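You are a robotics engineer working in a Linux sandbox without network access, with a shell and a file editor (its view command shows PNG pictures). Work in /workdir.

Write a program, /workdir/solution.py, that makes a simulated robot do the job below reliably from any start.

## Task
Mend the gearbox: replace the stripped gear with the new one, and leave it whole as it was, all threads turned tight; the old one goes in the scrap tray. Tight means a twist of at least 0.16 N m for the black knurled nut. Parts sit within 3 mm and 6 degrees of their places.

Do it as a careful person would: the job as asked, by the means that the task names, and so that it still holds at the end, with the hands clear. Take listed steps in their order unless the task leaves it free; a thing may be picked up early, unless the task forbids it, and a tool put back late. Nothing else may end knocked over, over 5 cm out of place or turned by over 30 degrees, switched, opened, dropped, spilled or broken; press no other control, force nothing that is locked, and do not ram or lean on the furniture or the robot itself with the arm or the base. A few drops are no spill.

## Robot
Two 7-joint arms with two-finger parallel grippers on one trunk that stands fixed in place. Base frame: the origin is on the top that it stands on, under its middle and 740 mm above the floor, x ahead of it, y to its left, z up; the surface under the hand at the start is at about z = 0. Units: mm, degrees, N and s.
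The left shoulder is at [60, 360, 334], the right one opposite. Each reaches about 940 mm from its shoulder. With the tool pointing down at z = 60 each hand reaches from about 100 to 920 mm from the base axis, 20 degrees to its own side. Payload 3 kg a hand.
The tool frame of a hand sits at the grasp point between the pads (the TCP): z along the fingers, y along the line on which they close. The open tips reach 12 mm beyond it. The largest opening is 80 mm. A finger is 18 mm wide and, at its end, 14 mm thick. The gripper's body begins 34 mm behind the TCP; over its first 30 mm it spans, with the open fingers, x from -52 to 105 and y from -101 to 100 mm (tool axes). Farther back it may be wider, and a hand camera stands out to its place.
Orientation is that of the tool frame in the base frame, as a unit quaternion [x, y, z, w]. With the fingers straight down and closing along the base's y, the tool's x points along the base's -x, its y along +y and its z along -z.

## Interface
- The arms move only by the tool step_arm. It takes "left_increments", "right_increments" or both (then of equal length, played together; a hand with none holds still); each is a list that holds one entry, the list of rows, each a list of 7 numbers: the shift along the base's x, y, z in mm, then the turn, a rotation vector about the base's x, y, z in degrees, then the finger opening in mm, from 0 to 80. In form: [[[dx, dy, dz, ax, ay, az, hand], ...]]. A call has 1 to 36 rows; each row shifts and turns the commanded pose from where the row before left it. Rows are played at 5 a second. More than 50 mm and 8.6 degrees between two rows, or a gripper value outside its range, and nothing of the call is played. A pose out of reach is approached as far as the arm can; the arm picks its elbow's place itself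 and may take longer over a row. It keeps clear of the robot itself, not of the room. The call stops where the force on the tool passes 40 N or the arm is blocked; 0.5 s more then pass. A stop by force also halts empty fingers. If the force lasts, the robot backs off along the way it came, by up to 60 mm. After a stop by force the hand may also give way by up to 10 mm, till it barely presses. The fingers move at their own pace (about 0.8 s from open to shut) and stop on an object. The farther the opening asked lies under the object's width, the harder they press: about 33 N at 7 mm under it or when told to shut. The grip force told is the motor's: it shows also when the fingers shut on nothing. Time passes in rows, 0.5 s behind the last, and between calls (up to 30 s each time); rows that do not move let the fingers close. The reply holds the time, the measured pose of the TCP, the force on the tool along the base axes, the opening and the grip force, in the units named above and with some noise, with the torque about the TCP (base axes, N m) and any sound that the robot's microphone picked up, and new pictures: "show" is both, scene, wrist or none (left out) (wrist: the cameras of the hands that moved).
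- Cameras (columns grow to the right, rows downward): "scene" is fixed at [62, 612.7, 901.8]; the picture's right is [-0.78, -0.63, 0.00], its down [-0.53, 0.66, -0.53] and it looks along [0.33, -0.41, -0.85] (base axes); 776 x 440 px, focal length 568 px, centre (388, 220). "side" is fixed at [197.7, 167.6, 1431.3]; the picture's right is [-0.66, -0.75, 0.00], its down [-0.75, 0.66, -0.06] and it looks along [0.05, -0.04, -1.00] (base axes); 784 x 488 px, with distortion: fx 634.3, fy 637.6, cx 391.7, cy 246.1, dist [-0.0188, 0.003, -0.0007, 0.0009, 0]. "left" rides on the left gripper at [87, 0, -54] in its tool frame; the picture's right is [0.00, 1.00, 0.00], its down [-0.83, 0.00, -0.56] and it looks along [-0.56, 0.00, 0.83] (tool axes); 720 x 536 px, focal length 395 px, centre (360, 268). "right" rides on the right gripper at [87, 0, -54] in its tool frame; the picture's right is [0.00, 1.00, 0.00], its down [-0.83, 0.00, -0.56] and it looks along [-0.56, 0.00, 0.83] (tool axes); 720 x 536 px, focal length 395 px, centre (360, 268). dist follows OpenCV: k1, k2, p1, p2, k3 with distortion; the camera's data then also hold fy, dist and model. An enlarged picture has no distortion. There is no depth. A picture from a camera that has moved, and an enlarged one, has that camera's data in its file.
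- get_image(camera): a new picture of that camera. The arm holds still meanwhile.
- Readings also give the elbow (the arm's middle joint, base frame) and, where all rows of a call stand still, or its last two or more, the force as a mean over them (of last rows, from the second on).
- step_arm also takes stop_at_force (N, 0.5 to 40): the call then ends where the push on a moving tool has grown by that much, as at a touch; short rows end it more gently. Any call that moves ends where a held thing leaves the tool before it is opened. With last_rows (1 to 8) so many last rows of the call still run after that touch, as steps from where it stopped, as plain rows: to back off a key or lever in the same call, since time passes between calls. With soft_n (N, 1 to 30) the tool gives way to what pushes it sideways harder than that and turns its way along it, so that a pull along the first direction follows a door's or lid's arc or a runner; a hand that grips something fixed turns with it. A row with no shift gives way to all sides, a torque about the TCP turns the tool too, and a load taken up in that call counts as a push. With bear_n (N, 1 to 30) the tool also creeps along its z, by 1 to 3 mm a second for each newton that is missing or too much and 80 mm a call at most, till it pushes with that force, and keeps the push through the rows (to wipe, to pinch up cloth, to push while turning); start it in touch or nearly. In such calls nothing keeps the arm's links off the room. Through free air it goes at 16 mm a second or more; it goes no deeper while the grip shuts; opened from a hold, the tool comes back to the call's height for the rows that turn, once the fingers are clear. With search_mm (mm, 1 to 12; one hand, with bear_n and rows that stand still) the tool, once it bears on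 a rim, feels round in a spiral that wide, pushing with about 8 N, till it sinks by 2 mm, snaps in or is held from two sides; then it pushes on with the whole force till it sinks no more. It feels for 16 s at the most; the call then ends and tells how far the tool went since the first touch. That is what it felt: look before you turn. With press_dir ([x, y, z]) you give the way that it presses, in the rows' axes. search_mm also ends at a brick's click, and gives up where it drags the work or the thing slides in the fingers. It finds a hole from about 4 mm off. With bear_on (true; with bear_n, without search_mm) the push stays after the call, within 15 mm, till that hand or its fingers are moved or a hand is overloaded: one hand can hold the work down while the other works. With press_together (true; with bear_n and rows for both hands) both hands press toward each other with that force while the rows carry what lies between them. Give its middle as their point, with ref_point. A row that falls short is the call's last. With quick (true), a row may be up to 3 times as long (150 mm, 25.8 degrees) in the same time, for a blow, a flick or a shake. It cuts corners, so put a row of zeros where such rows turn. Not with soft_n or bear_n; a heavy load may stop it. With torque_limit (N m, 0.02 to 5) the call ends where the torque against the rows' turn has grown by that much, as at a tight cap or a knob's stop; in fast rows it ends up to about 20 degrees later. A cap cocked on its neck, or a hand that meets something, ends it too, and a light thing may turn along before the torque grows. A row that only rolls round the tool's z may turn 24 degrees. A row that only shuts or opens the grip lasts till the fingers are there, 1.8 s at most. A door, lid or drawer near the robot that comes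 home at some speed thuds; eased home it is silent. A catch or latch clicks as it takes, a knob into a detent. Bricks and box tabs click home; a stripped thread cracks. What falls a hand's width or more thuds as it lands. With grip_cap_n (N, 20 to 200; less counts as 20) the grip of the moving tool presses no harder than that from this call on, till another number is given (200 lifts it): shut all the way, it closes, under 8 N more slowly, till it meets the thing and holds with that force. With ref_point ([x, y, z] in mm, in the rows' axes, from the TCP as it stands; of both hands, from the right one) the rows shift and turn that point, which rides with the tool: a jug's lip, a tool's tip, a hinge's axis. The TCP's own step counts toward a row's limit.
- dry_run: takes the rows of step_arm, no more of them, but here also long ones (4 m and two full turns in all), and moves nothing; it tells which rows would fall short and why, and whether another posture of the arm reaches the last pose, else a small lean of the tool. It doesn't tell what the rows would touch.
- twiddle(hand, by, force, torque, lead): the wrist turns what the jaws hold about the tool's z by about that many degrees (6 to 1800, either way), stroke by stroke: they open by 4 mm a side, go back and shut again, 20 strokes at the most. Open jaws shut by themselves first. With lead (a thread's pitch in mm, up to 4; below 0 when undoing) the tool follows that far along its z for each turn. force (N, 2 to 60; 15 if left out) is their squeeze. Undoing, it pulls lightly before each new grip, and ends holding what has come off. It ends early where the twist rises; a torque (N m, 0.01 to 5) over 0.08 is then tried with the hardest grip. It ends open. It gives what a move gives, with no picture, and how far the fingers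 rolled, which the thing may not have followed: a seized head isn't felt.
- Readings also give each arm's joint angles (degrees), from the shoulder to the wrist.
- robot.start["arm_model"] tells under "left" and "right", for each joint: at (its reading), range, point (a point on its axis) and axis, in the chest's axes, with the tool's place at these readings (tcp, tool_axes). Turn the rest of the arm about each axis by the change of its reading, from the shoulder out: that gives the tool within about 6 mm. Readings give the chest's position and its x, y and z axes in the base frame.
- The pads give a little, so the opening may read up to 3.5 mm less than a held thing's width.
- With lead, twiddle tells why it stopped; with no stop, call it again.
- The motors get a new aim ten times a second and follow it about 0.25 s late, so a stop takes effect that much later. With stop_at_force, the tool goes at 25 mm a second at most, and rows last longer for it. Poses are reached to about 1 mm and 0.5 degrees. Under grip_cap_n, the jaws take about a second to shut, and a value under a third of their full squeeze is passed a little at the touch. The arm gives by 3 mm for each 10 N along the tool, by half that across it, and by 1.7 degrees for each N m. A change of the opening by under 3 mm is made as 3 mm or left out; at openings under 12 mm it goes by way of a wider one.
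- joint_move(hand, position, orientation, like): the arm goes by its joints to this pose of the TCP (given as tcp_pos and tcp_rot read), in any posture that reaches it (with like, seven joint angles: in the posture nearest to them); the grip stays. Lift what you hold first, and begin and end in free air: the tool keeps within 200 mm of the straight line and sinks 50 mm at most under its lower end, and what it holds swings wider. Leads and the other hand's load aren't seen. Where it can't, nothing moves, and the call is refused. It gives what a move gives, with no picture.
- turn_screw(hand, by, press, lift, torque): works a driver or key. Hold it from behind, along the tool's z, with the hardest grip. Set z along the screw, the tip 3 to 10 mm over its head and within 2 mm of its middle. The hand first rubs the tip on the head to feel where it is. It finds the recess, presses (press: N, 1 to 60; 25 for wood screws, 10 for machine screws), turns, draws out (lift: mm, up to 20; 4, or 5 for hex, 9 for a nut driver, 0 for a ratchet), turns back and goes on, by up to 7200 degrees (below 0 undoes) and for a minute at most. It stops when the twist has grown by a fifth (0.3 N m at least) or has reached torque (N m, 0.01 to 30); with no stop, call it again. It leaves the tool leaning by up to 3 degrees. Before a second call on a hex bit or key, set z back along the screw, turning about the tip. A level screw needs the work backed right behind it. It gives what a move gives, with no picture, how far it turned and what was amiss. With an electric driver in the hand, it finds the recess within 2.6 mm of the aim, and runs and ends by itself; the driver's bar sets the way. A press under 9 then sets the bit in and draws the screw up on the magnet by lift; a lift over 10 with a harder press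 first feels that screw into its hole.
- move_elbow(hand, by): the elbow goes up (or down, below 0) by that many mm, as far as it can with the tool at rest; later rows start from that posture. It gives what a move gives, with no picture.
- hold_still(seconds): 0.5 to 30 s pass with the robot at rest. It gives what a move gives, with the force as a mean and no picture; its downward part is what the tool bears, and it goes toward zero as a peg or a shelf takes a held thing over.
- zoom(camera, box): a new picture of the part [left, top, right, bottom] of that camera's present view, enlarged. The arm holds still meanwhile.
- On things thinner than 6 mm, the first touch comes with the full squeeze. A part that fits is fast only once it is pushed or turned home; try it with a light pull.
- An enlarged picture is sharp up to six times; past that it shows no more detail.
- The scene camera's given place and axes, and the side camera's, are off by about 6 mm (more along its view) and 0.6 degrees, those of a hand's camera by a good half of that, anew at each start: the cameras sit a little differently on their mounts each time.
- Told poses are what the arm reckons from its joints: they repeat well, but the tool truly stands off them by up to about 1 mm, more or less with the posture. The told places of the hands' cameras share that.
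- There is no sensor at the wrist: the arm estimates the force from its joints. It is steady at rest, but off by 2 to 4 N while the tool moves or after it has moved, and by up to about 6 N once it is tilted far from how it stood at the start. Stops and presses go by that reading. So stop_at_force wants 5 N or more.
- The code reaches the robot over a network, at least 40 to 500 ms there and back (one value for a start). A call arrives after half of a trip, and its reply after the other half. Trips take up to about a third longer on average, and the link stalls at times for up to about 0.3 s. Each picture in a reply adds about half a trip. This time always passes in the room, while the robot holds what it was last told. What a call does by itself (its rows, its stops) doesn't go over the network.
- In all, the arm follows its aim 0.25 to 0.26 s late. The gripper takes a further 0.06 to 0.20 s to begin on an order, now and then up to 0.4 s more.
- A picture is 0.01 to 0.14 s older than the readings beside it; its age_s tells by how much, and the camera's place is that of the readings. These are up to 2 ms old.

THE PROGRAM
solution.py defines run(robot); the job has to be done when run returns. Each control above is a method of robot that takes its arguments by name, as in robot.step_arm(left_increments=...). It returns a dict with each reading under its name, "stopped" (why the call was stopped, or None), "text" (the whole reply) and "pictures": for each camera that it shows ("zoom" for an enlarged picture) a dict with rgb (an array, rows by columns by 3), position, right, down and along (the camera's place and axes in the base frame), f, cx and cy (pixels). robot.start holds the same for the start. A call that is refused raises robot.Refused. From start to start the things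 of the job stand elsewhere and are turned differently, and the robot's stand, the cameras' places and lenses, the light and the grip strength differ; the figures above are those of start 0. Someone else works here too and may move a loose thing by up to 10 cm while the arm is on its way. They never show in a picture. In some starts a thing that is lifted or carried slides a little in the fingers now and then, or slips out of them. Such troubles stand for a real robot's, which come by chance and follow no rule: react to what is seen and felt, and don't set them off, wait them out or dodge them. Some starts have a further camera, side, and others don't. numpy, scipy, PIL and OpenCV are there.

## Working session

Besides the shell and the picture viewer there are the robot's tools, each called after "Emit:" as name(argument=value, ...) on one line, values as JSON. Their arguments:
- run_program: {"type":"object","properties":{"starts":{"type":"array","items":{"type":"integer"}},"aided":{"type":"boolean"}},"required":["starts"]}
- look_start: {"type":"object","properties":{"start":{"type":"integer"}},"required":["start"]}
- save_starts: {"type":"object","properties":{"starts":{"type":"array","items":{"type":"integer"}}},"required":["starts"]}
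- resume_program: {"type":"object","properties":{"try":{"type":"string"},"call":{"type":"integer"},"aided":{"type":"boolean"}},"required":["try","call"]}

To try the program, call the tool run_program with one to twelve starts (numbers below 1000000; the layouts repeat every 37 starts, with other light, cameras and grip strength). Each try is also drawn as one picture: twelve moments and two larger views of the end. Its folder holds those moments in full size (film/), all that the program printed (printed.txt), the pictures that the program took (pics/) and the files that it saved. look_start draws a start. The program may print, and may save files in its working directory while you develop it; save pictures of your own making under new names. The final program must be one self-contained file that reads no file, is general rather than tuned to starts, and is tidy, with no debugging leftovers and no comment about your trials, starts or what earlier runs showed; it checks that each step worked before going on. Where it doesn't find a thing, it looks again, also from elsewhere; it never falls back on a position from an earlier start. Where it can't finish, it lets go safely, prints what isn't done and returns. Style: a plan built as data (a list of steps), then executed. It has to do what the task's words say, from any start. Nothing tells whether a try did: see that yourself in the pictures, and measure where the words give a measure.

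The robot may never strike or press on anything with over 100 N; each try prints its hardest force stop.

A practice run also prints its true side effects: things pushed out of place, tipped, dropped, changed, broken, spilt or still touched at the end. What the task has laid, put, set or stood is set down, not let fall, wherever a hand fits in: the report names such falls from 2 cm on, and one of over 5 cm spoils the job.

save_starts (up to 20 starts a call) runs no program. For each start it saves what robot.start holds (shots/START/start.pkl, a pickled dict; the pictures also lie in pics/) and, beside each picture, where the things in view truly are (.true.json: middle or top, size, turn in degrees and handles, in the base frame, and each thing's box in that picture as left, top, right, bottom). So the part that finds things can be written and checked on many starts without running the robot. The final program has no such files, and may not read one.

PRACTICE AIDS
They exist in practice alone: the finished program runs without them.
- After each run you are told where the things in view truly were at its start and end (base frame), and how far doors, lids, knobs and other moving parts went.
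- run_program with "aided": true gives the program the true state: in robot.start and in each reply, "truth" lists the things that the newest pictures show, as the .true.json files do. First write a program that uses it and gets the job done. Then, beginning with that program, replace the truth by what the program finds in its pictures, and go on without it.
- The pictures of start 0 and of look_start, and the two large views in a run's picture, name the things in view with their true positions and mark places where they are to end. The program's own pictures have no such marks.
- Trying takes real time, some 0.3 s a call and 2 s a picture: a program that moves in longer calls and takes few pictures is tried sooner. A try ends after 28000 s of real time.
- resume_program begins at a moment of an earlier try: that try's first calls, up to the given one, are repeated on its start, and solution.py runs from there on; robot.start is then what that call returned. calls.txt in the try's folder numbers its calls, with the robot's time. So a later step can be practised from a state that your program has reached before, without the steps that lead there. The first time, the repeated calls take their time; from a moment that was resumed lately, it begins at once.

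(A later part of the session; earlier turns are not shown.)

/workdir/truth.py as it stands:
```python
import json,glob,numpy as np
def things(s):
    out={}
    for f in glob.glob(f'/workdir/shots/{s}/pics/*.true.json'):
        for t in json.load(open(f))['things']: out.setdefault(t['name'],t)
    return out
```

```bash
cd /workdir && ls && wc -l p1_vision.py p2_job.py t8.py && cat build.sh
```

```text
__pycache__
build.sh
core.py
data.py
dump.py
dump2.py
dump3.py
kin.py
lib0.py
mont.py
p1_vision.py
p2_job.py
pics
runs
shots
solution.py
start0
t1.py
t2.py
t3.py
t4.py
t5.py
t6.py
t7.py
t8.py
truth.py
v
vis.py
  400 p1_vision.py
  714 p2_job.py
   31 t8.py
 1145 total
cd /workdir && cat p1_vision.py p2_job.py > core.py
```

```bash
cd /workdir && cat p1_vision.py
```

```text
"""Mends the gearbox: takes it apart, swaps the stripped gear for the new one and puts it together again.

Lengths are in mm and angles in degrees. A pose is x, y, z, yaw in the base frame.
"""
from dataclasses import dataclass

import cv2
import numpy as np
from scipy.optimize import least_squares
from scipy.spatial.transform import Rotation

UP = np.array([0.0, 0.0, 1.0])


# ---------------------------------------------------------------- geometry

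def wrap(angle, period=360.0):
    return (angle + period / 2) % period - period / 2


def turned(points, yaw):
    c, s = np.cos(np.radians(yaw)), np.sin(np.radians(yaw))
    return np.asarray(points, float) @ np.array([[c, s, 0], [-s, c, 0], [0, 0, 1]])


def placed(points, pose):
    return turned(points, pose[3]) + pose[:3]


def compose(frame, pose):
    return np.r_[placed(pose[:3], frame), frame[3] + pose[3]]


def relative(frame, pose):
    return np.r_[turned(pose[:3] - frame[:3], -frame[3]), pose[3] - frame[3]]


def apart(a, b):
    return np.linalg.norm(np.asarray(a)[..., :2] - np.asarray(b)[..., :2], axis=-1)


def raised(point, z):
    return np.array([point[0], point[1], z], float)


@dataclass
class Block:
    """An upright box; `middle` may hold many places at once."""
    middle: np.ndarray
    yaw: float
    half: tuple
    top: float = 0.0

    def gap(self, other):
        """The level distance between two blocks, below 0 where they overlap."""
        c, s = np.abs(turned([1, 0, 0], other.yaw - self.yaw)[:2])
        gaps = []
        for a, b in (self, other), (other, self):
            offset = np.abs(turned(b.middle - a.middle, -a.yaw))
            gaps.append(offset[..., 0] - a.half[0] - c * b.half[0] - s * b.half[1])
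            gaps.append(offset[..., 1] - a.half[1] - s * b.half[0] - c * b.half[1])
        return np.max(gaps, axis=0)


@dataclass
class Outline:
    """Points on a thing's level edges, with the way in which its tone falls off there.

    Where an edge faces the camera, the one that shows lies `drop` lower.
    """
    points: np.ndarray
    normals: np.ndarray
    drop: np.ndarray

    def __add__(self, other):
        return Outline(*(np.concatenate(pair) for pair in zip(vars(self).values(), vars(other).values())))

    def only(self, keep):
        return Outline(self.points[keep], self.normals[keep], self.drop[keep])

    def seen(self, eye, pose):
        points, normals = placed(self.points, pose), turned(self.normals, pose[3])
        facing = np.sum((eye - points) * normals, axis=1) > 0
        return points - np.outer(facing * self.drop, UP), normals


def loop(corners, z, spacing, drop=0.0, hole=False):
    corners = np.vstack([corners, corners[:1]])
    length = np.r_[0, np.cumsum(np.linalg.norm(np.diff(corners, axis=0), axis=1))]
    count = int(round(length[-1] / spacing))
    at = (np.arange(count) + 0.5) * length[-1] / count

    def walk(way):
        return np.stack([np.interp(way % length[-1], length, corners[:, k]) for k in (0, 1)], -1)

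    ahead = walk(at + 0.1) - walk(at - 0.1)
    ahead /= np.linalg.norm(ahead, axis=1, keepdims=True) * (-1 if hole else 1)
    return Outline(np.c_[walk(at), np.full(count, float(z))], np.c_[ahead[:, 1], -ahead[:, 0], np.zeros(count)],
                   np.full(count, float(drop)))


def on_circle(angles, radius):
    return np.c_[radius * np.cos(np.radians(angles)), radius * np.sin(np.radians(angles))]


def ring(radius, z, spacing=0.7, x=0.0, **options):
    return loop(on_circle(np.arange(0, 360, 3), radius) + [x, 0], z, spacing, **options)


def rectangle(half, z, spacing, rounding=0.1, **options):
    signs = [(1, 1), (-1, 1), (-1, -1), (1, -1)]
    arcs = [on_circle(90 * k + np.arange(0, 91, 10), rounding) + (np.array(half) - rounding) * sign
            for k, sign in enumerate(signs)]
    return loop(np.vstack(arcs), z, spacing, **options)


def toothed(count, flank, z, phase=0.0, **options):
    """`flank` lists one side of a tooth from tip to root as (share of the pitch, radius)."""
    tooth = [(-share, radius) for share, radius in flank[::-1]] + list(flank)
    angles, radii = np.array([((k + share) * 360 / count, r) for k in range(count) for share, r in tooth]).T
    return loop(on_circle(angles + phase, radii), z, 0.7, **options)


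# ---------------------------------------------------------------- the kit

BOARD_HALF, BOARD_TOP = (370.0, 140.0), 12.0
PLATE_HALF, PLATE_TOP = (100.0, 55.0), 73.0
TRAY_HALF, TRAY_FLOOR, TRAY_TOP = (55.0, 55.0), 16.0, 37.0
COVER_HALF = (97.0, 23.0)
SHAFT_TOP, STUD_TOP, HUB_TOP, GEARBOX_TOP = 120.3, 133.0, 134.0, 140.0
THREAD_PITCH, THREAD_LENGTH = 1.0, 6.3

RED, GREENISH, YELLOWISH, REDDISH = (1.0, 0.0, 0.0), (-0.3, 1.3, -1.0), (0.7, 0.5, -1.0), (1.0, -1.0, 0.0)
LIGHT, DARK = (0.33, 0.33, 0.33), (-0.33, -0.33, -0.33)

BOARD = rectangle(BOARD_HALF, BOARD_TOP, 4.0)
PLATE = rectangle(PLATE_HALF, PLATE_TOP, 2.0, drop=1.5)
TRAY = rectangle(TRAY_HALF, TRAY_TOP, 2.0, rounding=8.0)
WHEEL = toothed(30, [(0.12, 24.0), (0.25, 22.5), (0.36, 20.6)], 8, phase=6.0)
PINION = toothed(10, [(0.10, 9.0), (0.22, 7.5), (0.30, 5.6)], 18) + ring(2.7, 18, hole=True)
HUB = ring(8.0, 30) + ring(2.7, 30, hole=True)
COVER_RIM = rectangle(COVER_HALF, 8, 2.0, rounding=8.0, drop=8.0)


@dataclass(frozen=True)
class Hold:
    """How the fingers take a thing: the TCP's height over its foot, its width there, their opening before."""
    height: float
    width: float
    opening: float


@dataclass(frozen=True, eq=False)
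class Shape:
    outline: Outline
    rough: Outline
    half: tuple
    height: float
    period: float
    hold: Hold
    leaning_hold: Hold
    hold_phase: float = 0.0


STEP_GEAR = Shape(WHEEL + PINION, ring(22.5, 8, 2.0), (24.0, 24.0), 18.0, 36.0,
                  Hold(13.0, 47.0, 62.0), Hold(21.0, 17.0, 34.0))
OUTPUT_GEAR = Shape(WHEEL + HUB, ring(22.5, 8, 2.0), (24.0, 24.0), 30.0, 12.0,
                    Hold(27.0, 15.5, 34.0), Hold(25.0, 15.5, 34.0))
LID = Shape(COVER_RIM + ring(8.6, 8, 0.5, x=45.0, drop=8.0, hole=True), COVER_RIM, COVER_HALF, 8.0, 360.0,
            Hold(12.8, 45.5, 62.0), Hold(12.8, 45.5, 62.0))
NUT = Shape(toothed(12, [(0.08, 13.5), (0.3, 12.75), (0.49, 12.5)], 16, drop=16.0) + ring(3.4, 16),
            ring(13.0, 16, 2.0, drop=16.0), (13.5, 13.5), 16.0, 30.0,
            Hold(16.0, 26.0, 40.0), Hold(13.0, 26.0, 40.0), hold_phase=15.0)


@dataclass(frozen=True, eq=False)
class Part:
    """A part, its foot's place along and up the gearbox, and the top of the pin that it goes on."""
    name: str
    shape: Shape
    mix: tuple
    seat_x: float
    seat_z: float
    pin_top: float


OLD_GEAR = Part("stripped gear", STEP_GEAR, (0.5, 1.0, -0.5), -15.0, 85.0, SHAFT_TOP)
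NEW_GEAR = Part("new gear", STEP_GEAR, RED, -15.0, 85.0, SHAFT_TOP)
GREEN_GEAR = Part("green gear", STEP_GEAR, GREENISH, 15.0, 94.0, SHAFT_TOP)
YELLOW_GEAR = Part("yellow gear", OUTPUT_GEAR, YELLOWISH, 45.0, 104.0, SHAFT_TOP)
COVER = Part("cover", LID, RED, 0.0, 116.0, HUB_TOP)
MOTOR_NUT = Part("nut at the motor's end", NUT, DARK, -83.0, 124.0, STUD_TOP)
OUTPUT_NUT = Part("nut at the output end", NUT, DARK, 83.0, 124.0, STUD_TOP)


# ---------------------------------------------------------------- seeing

class View:
    """A picture and its camera, whose told place is corrected by `mount` (a shift and a turn)."""

    def __init__(self, picture, mount):
        self.rgb = np.asarray(picture["rgb"], np.float32)
        self.focal = float(picture["f"])
        self.middle = np.array([picture["cx"], picture["cy"]], float) - 0.5
        axes = np.array([picture["right"], picture["down"], picture["along"]], float)
        self.told = np.array(picture["position"], float), Rotation.from_matrix(axes).as_matrix()
        self.remount(mount)

    def remount(self, mount):
        eye, axes = self.told
        self.eye = eye + mount[:3] @ axes
        self.axes = Rotation.from_rotvec(mount[3:], degrees=True).as_matrix().T @ axes

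    def project(self, points):
        q = (points - self.eye) @ self.axes.T
        return self.focal * q[..., :2] / np.maximum(q[..., 2:], 1.0) + self.middle

    def shows(self, pixels, margin=2):
        height, width = self.rgb.shape[:2]
        return np.all((pixels >= margin) & (pixels <= [width - 1 - margin, height - 1 - margin]), axis=-1)

    def tone(self, mix=None):
        """Red, green and blue, or one mix of them, on a scale that shade changes little."""
        soft = cv2.GaussianBlur(self.rgb, (0, 0), 0.7)
        return np.arcsinh((soft if mix is None else soft @ np.float32(mix)) / 40.0)

    def blueness(self):
        soft = np.log(cv2.GaussianBlur(self.rgb, (0, 0), 1.0) + 10.0)
        return 2.5 * (soft[..., 2] - soft[..., 0])

    @staticmethod
    def sample(image, pixels):
        pixels = np.float32(pixels)
        return cv2.remap(image, pixels[..., 0], pixels[..., 1], cv2.INTER_LINEAR, borderMode=cv2.BORDER_REPLICATE)


def level_grid(centre, cells, step):
    xs, ys = (np.arange(-n, n + 1) * step for n in cells)
    return np.stack([*np.meshgrid(xs, ys), np.zeros((len(ys), len(xs)))], -1) + centre


def doubled(vectors):
    """Directions at twice their angle, so that opposite ones agree."""
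    x, y = vectors[..., 0], vectors[..., 1]
    return np.stack([x * x - y * y, 2 * x * y], -1)


def edge_field(view, image, grid):
    """The edges that the picture shows on a level plane; those of a colour picture have no sign."""
    pixels = view.project(grid)
    flat = cv2.GaussianBlur(view.sample(image, pixels), (0, 0), 0.8)
    fall, soft = -np.stack(np.gradient(flat, axis=(1, 0)), -1), 0.05
    if image.ndim == 3:
        fall, soft = doubled(fall).sum(axis=2), 0.001
    return np.float32(fall * view.shows(pixels)[..., None] / (np.linalg.norm(fall, axis=-1, keepdims=True) + soft))


def search(view, image, outline, centre, span, yaws, step, allowed=None):
    """The score and pose at which the outline lies best on the picture's edges, within `span` of `centre`."""
    half = int(np.ceil(np.hypot(*outline.points[:, :2].T).max() / step)) + 1
    cells = np.ceil(np.broadcast_to(span, 2) / step).astype(int)
    places = level_grid(centre[:3], cells, step)
    barred = 0.0 if allowed is None else 2.0 * ~allowed(places)
    fields, best = {}, (-np.inf, None)
    for yaw in yaws:
        points, normals = outline.seen(view.eye, np.r_[centre[:3], yaw])
        spots = np.rint((points - centre[:3])[:, :2] / step).astype(int) + half
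        marks = (doubled(normals) if image.ndim == 3 else normals[:, :2]) / len(points)
        score = -barred
        for z in np.unique(points[:, 2]):
            if z not in fields:
                fields[z] = edge_field(view, image, level_grid(raised(centre, z), cells + half, step))
            on = points[:, 2] == z
            stamp = np.zeros((2 * half + 1, 2 * half + 1, 2), np.float32)
            np.add.at(stamp, (spots[on, 1], spots[on, 0]), marks[on])
            score = score + cv2.matchTemplate(fields[z], stamp, cv2.TM_CCORR)
        peak = np.unravel_index(np.argmax(score), score.shape)
        if score[peak] > best[0]:
            best = float(score[peak]), np.r_[places[peak], yaw]
    return best


def match_edges(view, image, points, normals, reach):
    """For each point the steepest fall of the tone within `reach` pixels across its edge."""
    pixels = view.project(points)
    tangent = view.project(points + 0.1 * np.cross(UP, normals)) - pixels
    across = tangent[:, ::-1] * [1, -1] / (np.linalg.norm(tangent, axis=1, keepdims=True) + 1e-9)
    across *= np.sign(np.sum(across * (view.project(points + 0.1 * normals) - pixels), axis=1))[:, None]
    offsets = np.arange(-reach - 1, reach + 1.01, 0.5)
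    profile = view.sample(image, pixels[:, None] + offsets[None, :, None] * across[:, None])
    fall, offsets = profile[:, :-2] - profile[:, 2:], offsets[1:-1]
    if image.ndim == 3:
        fall = np.linalg.norm(fall, axis=2)
    peak = np.argmax(fall, axis=1)
    inner = np.clip(peak, 1, len(offsets) - 2)
    a, b, c = (fall[np.arange(len(peak)), inner + k] for k in (-1, 0, 1))
    shift = offsets[inner] + 0.25 * np.clip((c - a) / np.maximum(2 * b - a - c, 1e-6), -1, 1)
    return pixels + shift[:, None] * across, across, (peak == inner) & (b > 0.03) & view.shows(pixels, reach + 1)


def fit_edges(edges_at, start, doubt, reaches):
    """Refines `start` till edges_at(values), a list of (view, image, points, normals), suits the pictures.

    `doubt` tells how far each value may be off. Returns the values and which points lie on an edge.
    """
    start, doubt = np.array(start, float), np.array(doubt, float)
    change = np.zeros(len(start))
    for reach in reaches:
        found = [match_edges(*edges, reach) for edges in edges_at(start + change * doubt)]
        good = np.concatenate([matched for _, _, matched in found])

        def misses(trial):
            return np.concatenate([np.sum((view.project(points) - pixels) * across, axis=1) for
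                                   (view, _, points, _), (pixels, across, _) in zip(edges_at(start + trial * doubt), found)])

        def cost(trial):
            miss = misses(trial)[good] / (0.25 * reach)
            return np.r_[0.25 * reach * np.sign(miss) * np.sqrt(np.log1p(miss ** 2)), trial]

        change = least_squares(cost, change, max_nfev=15).x
    return start + change * doubt, good & (np.abs(misses(change)) < 1.0)


def refine(view, image, outline, pose, doubt, reaches):
    return fit_edges(lambda trial: [(view, image, *outline.seen(view.eye, trial))], pose, doubt, reaches)


def open_rim(view, gearbox):
    """The part of the plate's rim that the cover and the gears can't hide."""
    points = placed(PLATE.points, gearbox)
    crossing = points + (view.eye - points) * (SHAFT_TOP - PLATE_TOP) / (view.eye[2] - PLATE_TOP)
    offset = np.abs(turned(crossing - gearbox[:3], -gearbox[3]))
    return PLATE.only((offset[:, 0] > COVER_HALF[0] + 7) | (offset[:, 1] > COVER_HALF[1] + 8))


def sight_gearbox(view, near, span, swing, heights=(0.0,)):
    """The gearbox's pose within `span` and `swing` of `near`, or None."""
    image = view.tone(RED)
    yaws = near[3] + np.arange(-swing, swing + 0.1, 1.0)
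    _, pose = max((search(view, image, PLATE, raised(near, z), span, yaws, 1.5) for z in heights),
                  key=lambda result: result[0])
    rim = open_rim(view, pose)
    pose, matched = refine(view, image, rim, pose, [3, 3, 3 if len(heights) > 1 else 0, 2], [5, 3, 2])
    ends = np.abs(rim.normals[:, 0]) > 0.5
    return pose if np.sum(matched & ends) >= 20 and np.sum(matched & ~ends) >= 50 else None


def fit_mount(views, poses):
    """The camera's mount and the gearbox's pose that explain several views of the assembled gearbox."""
    corners = PLATE.points[::20]
    pixels = [view.project(placed(corners, pose)) for view, pose in zip(views, poses)]
    doubt = np.array([6, 6, 9, 1, 1, 1, 20, 20, 0, 5.0])
    start = np.r_[np.zeros(6), poses[0][:2], 0.0, poses[0][3]]

    def corner_misses(trial):
        values = start + trial * doubt
        for view in views:
            view.remount(values[:6])
        return np.r_[np.ravel([view.project(placed(corners, values[6:])) - at for view, at in zip(views, pixels)]), trial]

    start = start + least_squares(corner_misses, np.zeros(10), loss="soft_l1").x * doubt
    rims = [open_rim(view, start[6:]) for view in views]
    images = [(view.tone(RED), view.tone(YELLOWISH)) for view in views]

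    def edges_at(values):
        edges = []
        for view, rim, (red, yellow) in zip(views, rims, images):
            view.remount(values[:6])
            edges.append((view, red, *rim.seen(view.eye, values[6:])))
            edges.append((view, yellow, *HUB.seen(view.eye, seat_of(YELLOW_GEAR, values[6:]))))
        return edges

    values, matched = fit_edges(edges_at, start, doubt, [5, 3, 2, 2])
    return values[:6], values[6:], np.mean(matched)


def seat_of(part, gearbox, rise=0.0):
    return compose(gearbox, np.array([part.seat_x, 0.0, part.seat_z + rise, 0.0]))


def glimpse(view, part, centre, span, allowed=None):
    """The score and pose of what looks most like the part, by its rough outline."""
    yaws = np.arange(0, 180, 2.0) if part is COVER else [0.0]
    return search(view, view.tone(part.mix), part.shape.rough, centre, span, yaws, 2.0, allowed)


def sight(view, part, near, span=5.0):
    """The score and exact pose of a part that lies within `span` of `near`."""
    shape, image = part.shape, view.tone(part.mix)
    turns = [-2, -1, 0, 1, 2, 178, 179, 180, 181, 182] if part is COVER else np.arange(0, shape.period, 1.5)
    score, pose = search(view, image, shape.outline, near, span, near[3] + np.array(turns), 0.7)
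    return score, refine(view, image, shape.outline, pose, [1, 1, 0, 2], [2, 1.5])[0]


def sight_held(view, part, near):
    """As sight, for a part in the shade of the hand, whose edges may fall either way."""
    shape, image = part.shape, view.tone()
    turns = [0.0] if part is COVER else np.arange(-7.5, 7.6, 1.5)
    score, pose = search(view, image, shape.outline, near, 6.0, near[3] + np.array(turns), 0.5)
    return score, refine(view, image, shape.outline, pose, [1, 1, 0, 2], [2, 1.5])[0]
```

```bash
cd /workdir && sed -n 1,420p p2_job.py
```

```text
# ---------------------------------------------------------------- moving

TRAVEL_Z, SWING_Z, LOOK_Z = 185.0, 215.0, 165.0
FINGER_TIP, FINGER_THICK, WRIST_BACK = 12.0, 14.0, 210.0
WRIST_REACH, FROM_OTHER_ARM, ROLL_RANGE = (315.0, 765.0), 255.0, 164.0
REST = {"left": (380.0, 600.0, 450.0), "right": (400.0, -470.0, 560.0)}


class Trouble(Exception):
    """A step didn't work out."""


def orientation(yaw, pitch):
    """Fingers down, the camera looking toward `yaw`; with a pitch the wrist leans that way too."""
    return Rotation.from_euler("ZY", [yaw, pitch], degrees=True) * Rotation.from_quat([0, 1, 0, 0])


def backward(yaw, pitch):
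    return orientation(yaw, pitch).apply([0, 0, -1.0])


def body_shadow(pitch, rise):
    """From where to where, along its heading, the gripper's body stays under `rise` above the TCP."""
    side, back = np.meshgrid(np.linspace(-52, 105, 40), np.arange(34.0, 250.0, 2.0))
    c, s = np.cos(np.radians(pitch)), np.sin(np.radians(pitch))
    ahead = (back * s - side * c)[side * s + back * c < rise]
    return (ahead.min(), ahead.max()) if ahead.size else None


class Arm:
    """One arm. `aim` and `yaw` follow what it was told, `pose` is what it reads."""

    def __init__(self, robot, side):
        model = robot.start["arm_model"][side]
        self.robot, self.side = robot, side
        self.shoulder = np.array(model["point"][0], float) + robot.start["chest position"]
        self.sense = np.sign(model["axis"][0][2])
        self.mount, self.resting = None, False
        self.read(robot.start)
        self.aim, self.yaw, self.pitch, self.opening = self.pose[:3], self.pose[3], 0.0, 80.0

    def read(self, reply):
        position = np.array(reply[f"{self.side}_tcp_pos"], float)
        closing = Rotation.from_quat(reply[f"{self.side}_tcp_rot"]).apply([0, 1.0, 0])
        self.pose = np.r_[position, self.unwrapped(np.degrees(np.arctan2(-closing[0], closing[1])), position)]
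        self.width = float(reply[f"{self.side}_opening"])

    def bearing(self, position):
        offset = np.asarray(position)[..., :2] - self.shoulder[:2]
        return np.degrees(np.arctan2(offset[..., 1], offset[..., 0]))

    def easiest_yaw(self, position):
        """The yaw that leaves the last joint in the middle of its range."""
        return self.bearing(position) + 45.0 * self.sense

    def unwrapped(self, yaw, position, period=360.0):
        middle = self.easiest_yaw(position)
        return middle + wrap(yaw - middle, period)

    def reaches(self, position, yaw, pitch=0.0):
        wrist = position + WRIST_BACK * backward(yaw, pitch)
        out, other = apart(wrist, self.shoulder), self.shoulder * [1, -1, 1]
        return ((WRIST_REACH[0] < out) & (out < WRIST_REACH[1])
                & (np.minimum(apart(wrist, other), apart(position, other)) > FROM_OTHER_ARM)
                & (np.abs(wrap(yaw - self.easiest_yaw(wrist))) < ROLL_RANGE - 18))

    def swing(self, position, yaw, pitch=0.0):
        """Takes the empty hand there by the joints, high above everything, into an easy posture."""
        if self.aim[2] < SWING_Z - 1:
            self.rise(SWING_Z)
        position = np.array(position, float)
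        bearing = self.bearing(position + WRIST_BACK * backward(yaw, pitch))
        yaw = self.unwrapped(yaw, position)
        like = [self.sense * bearing, 0.0, 0.0, 135.0, 0.0, 50.0, self.sense * (bearing - yaw)]
        try:
            reply = self.robot.joint_move(hand=self.side, position=position.tolist(), like=[float(q) for q in like],
                                          orientation=orientation(yaw, pitch).as_quat().tolist())
        except self.robot.Refused as refusal:
            raise Trouble(f"the {self.side} arm can't get there") from refusal
        self.read(reply)
        self.aim, self.yaw, self.pitch, self.resting = position, yaw, pitch, False
        if reply["stopped"] or np.linalg.norm(self.pose[:3] - position) > 8:
            self.aim, self.yaw = self.pose[:3], self.pose[3]
            raise Trouble(f"the {self.side} arm was held up on its way")

    def rest(self):
        if not self.resting:
            self.swing(REST[self.side], 0.0)
            self.resting = True

    def rows(self, shift, turn=0.0, step=30.0, turn_step=8.0):
        count = int(max(1, np.ceil(np.linalg.norm(shift) / step), np.ceil(abs(turn) / turn_step)))
        return [[*(np.asarray(shift, float) / count).tolist(), 0.0, 0.0, float(turn) / count, self.opening]] * count

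    def play(self, rows, **limit):
        """Plays the rows and lets the arm settle. Tells whether the limit ended them."""
        rows = rows + self.rows(np.zeros(3))
        for first in range(0, len(rows), 36):
            batch = rows[first:first + 36]
            reply = self.robot.step_arm(**{f"{self.side}_increments": [batch]}, **limit)
            self.read(reply)
            shift, turn = np.sum(batch, axis=0)[:3], np.sum(batch, axis=0)[5]
            why = reply["stopped"] or ""
            if not why and "out of reach" not in reply["text"]:
                self.aim, self.yaw = self.aim + shift, self.yaw + turn
            elif limit and "asked" in why:
                way = shift / (np.linalg.norm(shift) + 1e-9)
                self.aim = self.aim + way * np.dot(self.pose[:3] - self.aim, way)
                self.yaw = self.pose[3] if abs(turn) > 2 else self.yaw
                return True
            else:
                self.aim, self.yaw = self.pose[:3], self.pose[3]
                raise Trouble(why or f"out of the {self.side} arm's reach")
        return False

    def move(self, position, yaw=None, step=30.0, touch=None, exact=False):
        """A straight move; with `touch` it ends at that force, with `exact` it makes up for the arm's lag."""
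        start = self.pose if exact else np.r_[self.aim, self.yaw]
        turn = 0.0 if yaw is None else self.unwrapped(yaw, position) - start[3]
        rows = self.rows(position - start[:3], turn, step)
        return self.play(rows, stop_at_force=touch) if touch else self.play(rows)

    def lift(self, by, **options):
        return self.move(self.aim + by * UP, **options)

    def rise(self, z):
        way = backward(self.yaw, self.pitch)
        self.move(self.aim + way * (z - self.aim[2]) / way[2])

    def grip(self, opening):
        self.opening = float(opening)
        self.play(self.rows(np.zeros(3)))

    def look(self):
        picture = self.robot.get_image(camera=self.side)["pictures"][self.side]
        return View(picture, np.zeros(6) if self.mount is None else self.mount)


# ---------------------------------------------------------------- the job

OVERVIEWS = [((330.0, 50.0, 520.0), 0.0), ((350.0, -120.0, 470.0), 20.0), ((360.0, 160.0, 470.0), 20.0)]
# Places from which the camera is measured: turn from the heading, back, aside, height, pitch.
UPRIGHT_VIEWS = [(0, 0, 0, 300, 15), (-90, 0, 0, 230, 0), (90, 0, 0, 230, 0),
                 (0, 20, 70, 230, 0), (0, 20, -70, 230, 0), (0, 45, 0, SWING_Z, 0)]
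LEANING_VIEWS = [(0, 0, 0, 270, 30), (-50, 0, 0, 250, 30), (50, 0, 0, 250, 30), (0, 0, 50, 230, 40), (0, 0, -50, 230, 40)]
GOOD_SCORE, SLIDE = 0.3, 0.9
TIGHTENING_TORQUE, NUT_LOOSE = 0.2, 30.0
TRIES = 6
# Where a part is tried that lands on top of its pin: distance from the first aim, directions.
FEELING = [(0.0, [0]), (1.4, [0, 180, 90, 270]), (2.6, range(0, 360, 45))]


@dataclass
class Grasp:
    arm: Arm
    yaw: float
    pitch: float

    def hold(self, part):
        return part.shape.leaning_hold if self.pitch else part.shape.hold


class Job:
    """What is known of the scene, and the steps that the plan is made of."""

    def __init__(self, robot):
        self.left, self.right = Arm(robot, "left"), Arm(robot, "right")
        self.arm = self.worker = self.right
        self.board = self.gearbox = self.tray = None
        self.mounted = {part: 0.0 for part in (OLD_GEAR, GREEN_GEAR, YELLOW_GEAR, COVER, MOTOR_NUT, OUTPUT_NUT)}
        self.loose = {}
        self.load = self.held = self.held_seen = None
        self.taken_spots, self.failed_grasps = [], []

    # -- where things are

    def on_board(self, places, margin=0.0):
        return Block(self.board[:3], self.board[3], BOARD_HALF).gap(Block(places, 0.0, (0, 0))) < margin

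    def obstacles(self, without=None):
        """All that the hand has to keep off; what lies beyond the board's ends and far side counts as tall."""
        box, tray, tall = self.gearbox, self.tray, GEARBOX_TOP
        blocks = [Block(box[:3], box[3], PLATE_HALF, PLATE_TOP), Block(box[:3], box[3], COVER_HALF, tall),
                  Block(np.zeros(3), 0.0, (90, 150), tall),
                  Block(placed([0, BOARD_HALF[1] + 150, 0], self.board), self.board[3], (600, 100), tall)]
        blocks += [Block(placed([end * (BOARD_HALF[0] + 115), 0, 0], self.board), self.board[3], (100, 300), tall)
                   for end in (-1, 1)]
        blocks += [Block(tray[:3] + turned([TRAY_HALF[0] - 3, 0, 0], tray[3] + turn), tray[3] + turn,
                         (3, TRAY_HALF[1]), TRAY_TOP) for turn in (0, 90, 180, 270)]
        return blocks + [Block(pose[:3], pose[3], part.shape.half, pose[2] + part.shape.height)
                         for part, pose in self.loose.items() if part is not without]

    def clearance(self, part, foot, grasp):
        """How far the hand keeps from everything else when it holds the part with its foot there."""
        hold, least = grasp.hold(part), np.inf
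        z = np.max(foot[..., 2]) + hold.height
        fingers = Block(foot, grasp.yaw, (24 if grasp.pitch else 9, hold.opening / 2 + FINGER_THICK - 3))
        for block in self.obstacles(part):
            if block.top > z - FINGER_TIP:
                least = np.minimum(least, block.gap(fingers))
            shadow = body_shadow(grasp.pitch, block.top + 3 - z)
            if shadow:
                middle = foot + turned([np.mean(shadow), 0, 0], grasp.yaw)
                least = np.minimum(least, block.gap(Block(middle, grasp.yaw, (np.ptp(shadow) / 2, 101))))
        return least

    def stud_reach(self, arm):
        return min(apart(seat_of(nut, self.gearbox), arm.shoulder) for nut in (MOTOR_NUT, OUTPUT_NUT))

    def heading(self):
        """The worker's yaw at the gearbox: along it, the fingers closing across."""
        return self.worker.unwrapped(self.gearbox[3], self.gearbox, 180.0)

    def other(self, arm):
        return self.left if arm is self.right else self.right

    def use(self, arm):
        self.other(arm).rest()
        self.arm = arm
        if arm.mount is None:
            self.measure_camera(arm)
        return arm

    def survey(self):
        """Finds the board, the gearbox, the tray and the new gear from high above."""
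        self.left.rest()
        for position, yaw in OVERVIEWS:
            self.right.swing(position, yaw, 15.0)
            if self.read_overview(self.right.look()):
                self.worker = max(self.left, self.right, key=self.stud_reach)
                return
        raise Trouble("the kit isn't all in sight")

    def read_overview(self, view):
        below = raised(OVERVIEWS[0][0], 0.0)
        score, self.board = search(view, view.blueness(), BOARD, below, (120, 240), np.arange(-111, -68, 1.5), 4.0)
        if score < 0.2:
            return False
        span = BOARD_HALF[1] + 60, BOARD_HALF[0] + 40
        score, box = search(view, view.tone(RED), PLATE, self.board, span, np.arange(0, 180, 2.0), 2.5, self.on_board)
        if score < 0.45:
            return False
        yellow = view.tone(YELLOWISH)
        self.gearbox = max((box + [0, 0, 0, turn] for turn in (0, 180)), key=lambda pose: np.mean(
            view.sample(yellow, view.project(placed(HUB.points * [0.7, 0.7, 1], seat_of(YELLOW_GEAR, pose)))[None])))
        self.tray = self.sight_tray(view, self.board, span)
        if self.tray is None:
            return False
        score, self.loose[NEW_GEAR] = glimpse(view, NEW_GEAR, raised(self.board, BOARD_TOP), span, self.open_ground(NEW_GEAR))
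        return score > 0.5

    @staticmethod
    def sight_tray(view, near, span):
        score, pose = search(view, view.tone(REDDISH), TRAY, raised(near, 0.0), span, np.arange(0, 90, 2.0), 2.0)
        return pose if score > 0.5 else None

    def open_ground(self, part, tried=()):
        """Tells at which places the part could lie without being one of the other things."""
        taken = [pose for other, pose in self.loose.items() if other is not part] + list(tried)
        plate = Block(self.gearbox[:3], self.gearbox[3], PLATE_HALF)

        def allowed(places):
            free = self.on_board(places, 15.0) & (plate.gap(Block(places, 0.0, (0, 0))) > 0)
            return np.all([free] + [apart(places, pose) > 18 for pose in taken], axis=0)

        return allowed

    def measure_camera(self, arm):
        """Finds how the hand's camera really sits, from views of the gearbox with the hand turned and shifted."""
        upright = arm is self.worker
        views, poses = [], []
        for turn, back, aside, z, pitch in UPRIGHT_VIEWS if upright else LEANING_VIEWS:
            easiest = arm.easiest_yaw(self.gearbox)
            yaw = (self.heading() if upright else arm.bearing(self.gearbox)) + turn
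            yaw = np.clip(yaw, easiest - ROLL_RANGE + 12, easiest + ROLL_RANGE - 12)
            try:
                arm.swing(self.gearbox[:3] + turned([-back, aside, z], yaw), yaw, pitch)
            except Trouble:
                continue
            view, heights = arm.look(), np.arange(-12, 13, 4.0)
            pose = sight_gearbox(view, self.gearbox, 18, 3, heights)
            if pose is None:
                pose = sight_gearbox(view, self.gearbox, 130, 45, heights[1::2])
                if pose is None:
                    continue
                views, poses = [], []
            self.gearbox = pose * [1, 1, 0, 1]
            views.append(view)
            poses.append(pose)
        if len(views) < 4:
            raise Trouble("too few views of the gearbox")
        mount, gearbox, share = fit_mount(views, poses)
        if share < 0.6:
            raise Trouble("the views of the gearbox don't agree")
        arm.mount, self.gearbox = mount, gearbox

    def go_over(self, position, yaw, pitch=0.0):
        """Brings the hand there from above: by the joints when it is empty, else in a straight line."""
        arm, way = self.arm, backward(yaw, pitch)
        if self.load is None and (arm.pitch != pitch or apart(arm.aim, position) > 30 or abs(wrap(yaw - arm.yaw)) > 30):
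            arm.swing(position + way * max(SWING_Z - position[2], 0) / way[2], yaw, pitch)
        elif arm.aim[2] < min(position[2], TRAVEL_Z) - 1:
            arm.rise(TRAVEL_Z)
        if np.linalg.norm(arm.aim - position) > 0.1 or abs(wrap(yaw - arm.yaw)) > 0.1:
            arm.move(position, yaw)

    def look_at_gearbox(self):
        """Measures the gearbox from just above it and returns that view."""
        if self.load is None:
            if self.stud_reach(self.worker) < WRIST_REACH[0]:
                self.worker = max(self.left, self.right, key=self.stud_reach)
            self.use(self.worker)
        for back, z in (45, TRAVEL_Z), (45, TRAVEL_Z), (20, 300), (45, TRAVEL_Z), (70, 240), (45, TRAVEL_Z):
            self.go_over(self.gearbox[:3] + turned([-back, 0, z], self.heading()), self.heading())
            view = self.arm.look()
            pose = sight_gearbox(view, self.gearbox, 8, 3)
            pose = sight_gearbox(view, self.gearbox, 130, 45) if pose is None else pose
            if pose is not None:
                moved, self.gearbox = relative(self.gearbox, pose), pose
                if z == TRAVEL_Z and apart(moved, np.zeros(2)) < 12 and abs(moved[3]) < 8:
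                    return view
        raise Trouble("the gearbox isn't in sight")

    # -- taking and leaving parts

    def grasps(self, part, foot, yaws):
        """The ways to hold the part there, best first: upright by the worker if that has room."""
        options = []
        for arm, pitch, cost in ((self.worker, 0.0, 0), (self.worker, 40.0, 20), (self.other(self.worker), 0.0, 22),
                                 (self.other(self.worker), 40.0, 24), (self.worker, -15.0, 21),
                                 (self.other(self.worker), -15.0, 25)):
            for yaw in np.arange(0, 360, 15.0) if pitch else yaws:
                grasp = Grasp(arm, arm.unwrapped(yaw, foot), pitch)
                across = abs(wrap(yaw - arm.bearing(foot)))
                if not arm.reaches(foot, yaw, pitch) or (pitch > 0 and across > 50):
                    continue
                if any(failed == (arm, pitch, round(yaw / 30) % 12) for failed in self.failed_grasps):
                    continue
                room = self.clearance(part, foot, grasp)
                ease = across if pitch > 0 else abs(grasp.yaw - arm.easiest_yaw(foot))
                options.append((cost + ease / 30 - min(room, 20) * 0.5 + 10 * max(5 - room, 0), grasp))
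        return [grasp for _, grasp in sorted(options, key=lambda option: option[0])]

    def choose_grasp(self, part):
        pose, shape = self.loose[part], part.shape
        yaws = pose[3] + shape.hold_phase + np.arange(0, 360, min(shape.period, 180.0))
        for grasp in self.grasps(part, pose[:3], yaws)[:1]:
            if self.clearance(part, pose[:3], grasp) > -5:
                return grasp
        raise Trouble(f"no hand gets at the {part.name}")

    def find(self, part):
        """Hovers over a loose part and measures it. Returns the grasp that the hand is set for."""
        tried = []
        for _ in range(10):
            grasp, near = self.choose_grasp(part), self.loose[part]
            arm, way = self.use(grasp.arm), backward(grasp.yaw, grasp.pitch)
            back = 45 if part is COVER else 0
            try:
                self.go_over(near[:3] + way * (LOOK_Z - near[2]) / way[2] - turned([back, 0, 0], grasp.yaw),
                             grasp.yaw, grasp.pitch)
            except Trouble:
                self.failed_grasps.append((arm, grasp.pitch, round(grasp.yaw / 30) % 12))
                continue
            view = arm.look()
            _, rough = glimpse(view, part, near, 14)
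            score, pose = sight(view, part, rough)
            if score > GOOD_SCORE:
                self.loose[part] = pose
                final = self.choose_grasp(part)
                if (final.arm, final.pitch) == (arm, grasp.pitch):
                    return final
                continue
            tried.append(near)
            score, pose = sight(view, part, glimpse(view, part, near, 130, self.open_ground(part))[1])
            self.loose[part] = pose if score > GOOD_SCORE else self.scan(part, tried)
        raise Trouble(f"the {part.name} isn't in sight")

    def scan(self, part, tried):
        """The likeliest place of a lost part, as seen from high above."""
        arm, best = self.use(self.right), []
        for position, yaw in OVERVIEWS:
            arm.swing(position, yaw, 15.0)
            view = arm.look()
            span = BOARD_HALF[1] + 60, BOARD_HALF[0] + 40
            best.append(glimpse(view, part, raised(self.board, BOARD_TOP), span, self.open_ground(part, tried)))
            if best[-1][0] > 0.6:
                break
        return max(best, key=lambda result: result[0])[1]

    def close_on(self, part, pose, grasp):
        """Goes down round the part and grips it."""
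        arm, hold, way = grasp.arm, grasp.hold(part), backward(grasp.yaw, grasp.pitch)
        goal = pose[:3] + hold.height * UP
        arm.opening = hold.opening
        arm.move(goal + way * (min(arm.aim[2], TRAVEL_Z) - goal[2]) / way[2], grasp.yaw)
        above = goal + way * (part.shape.height - hold.height + FINGER_TIP + 6) / way[2]
        if above[2] < arm.aim[2] and arm.move(above, step=5.0, touch=11.0):
            raise Trouble(f"something is in the way to the {part.name}")
        if arm.move(goal, grasp.yaw, step=2.0, touch=8.0, exact=True):
            if arm.pose[2] - goal[2] > 4.5:
                raise Trouble(f"the fingers didn't get round the {part.name}")
            arm.lift(0.8)
        arm.grip(0)
        if abs(arm.width - hold.width) > 3:
            arm.grip(hold.opening)
            raise Trouble(f"the fingers missed the {part.name}")
        self.load, self.held = part, relative(arm.pose, pose) * [1, 0, 1, 1]
        self.held_seen = None if grasp.pitch else self.see_load(arm.look())

    def see_load(self, view):
        return relative(self.arm.pose, sight_held(view, self.load, compose(self.arm.pose, self.held))[1])

    def draw_off(self, part):
        """Lifts the held part off its pin; tells whether it came."""
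        arm, start = self.arm, self.arm.aim
        clear = part.pin_top + 4 - self.held[2]
        if arm.move(raised(start, clear), step=2.5, touch=9.0):
```

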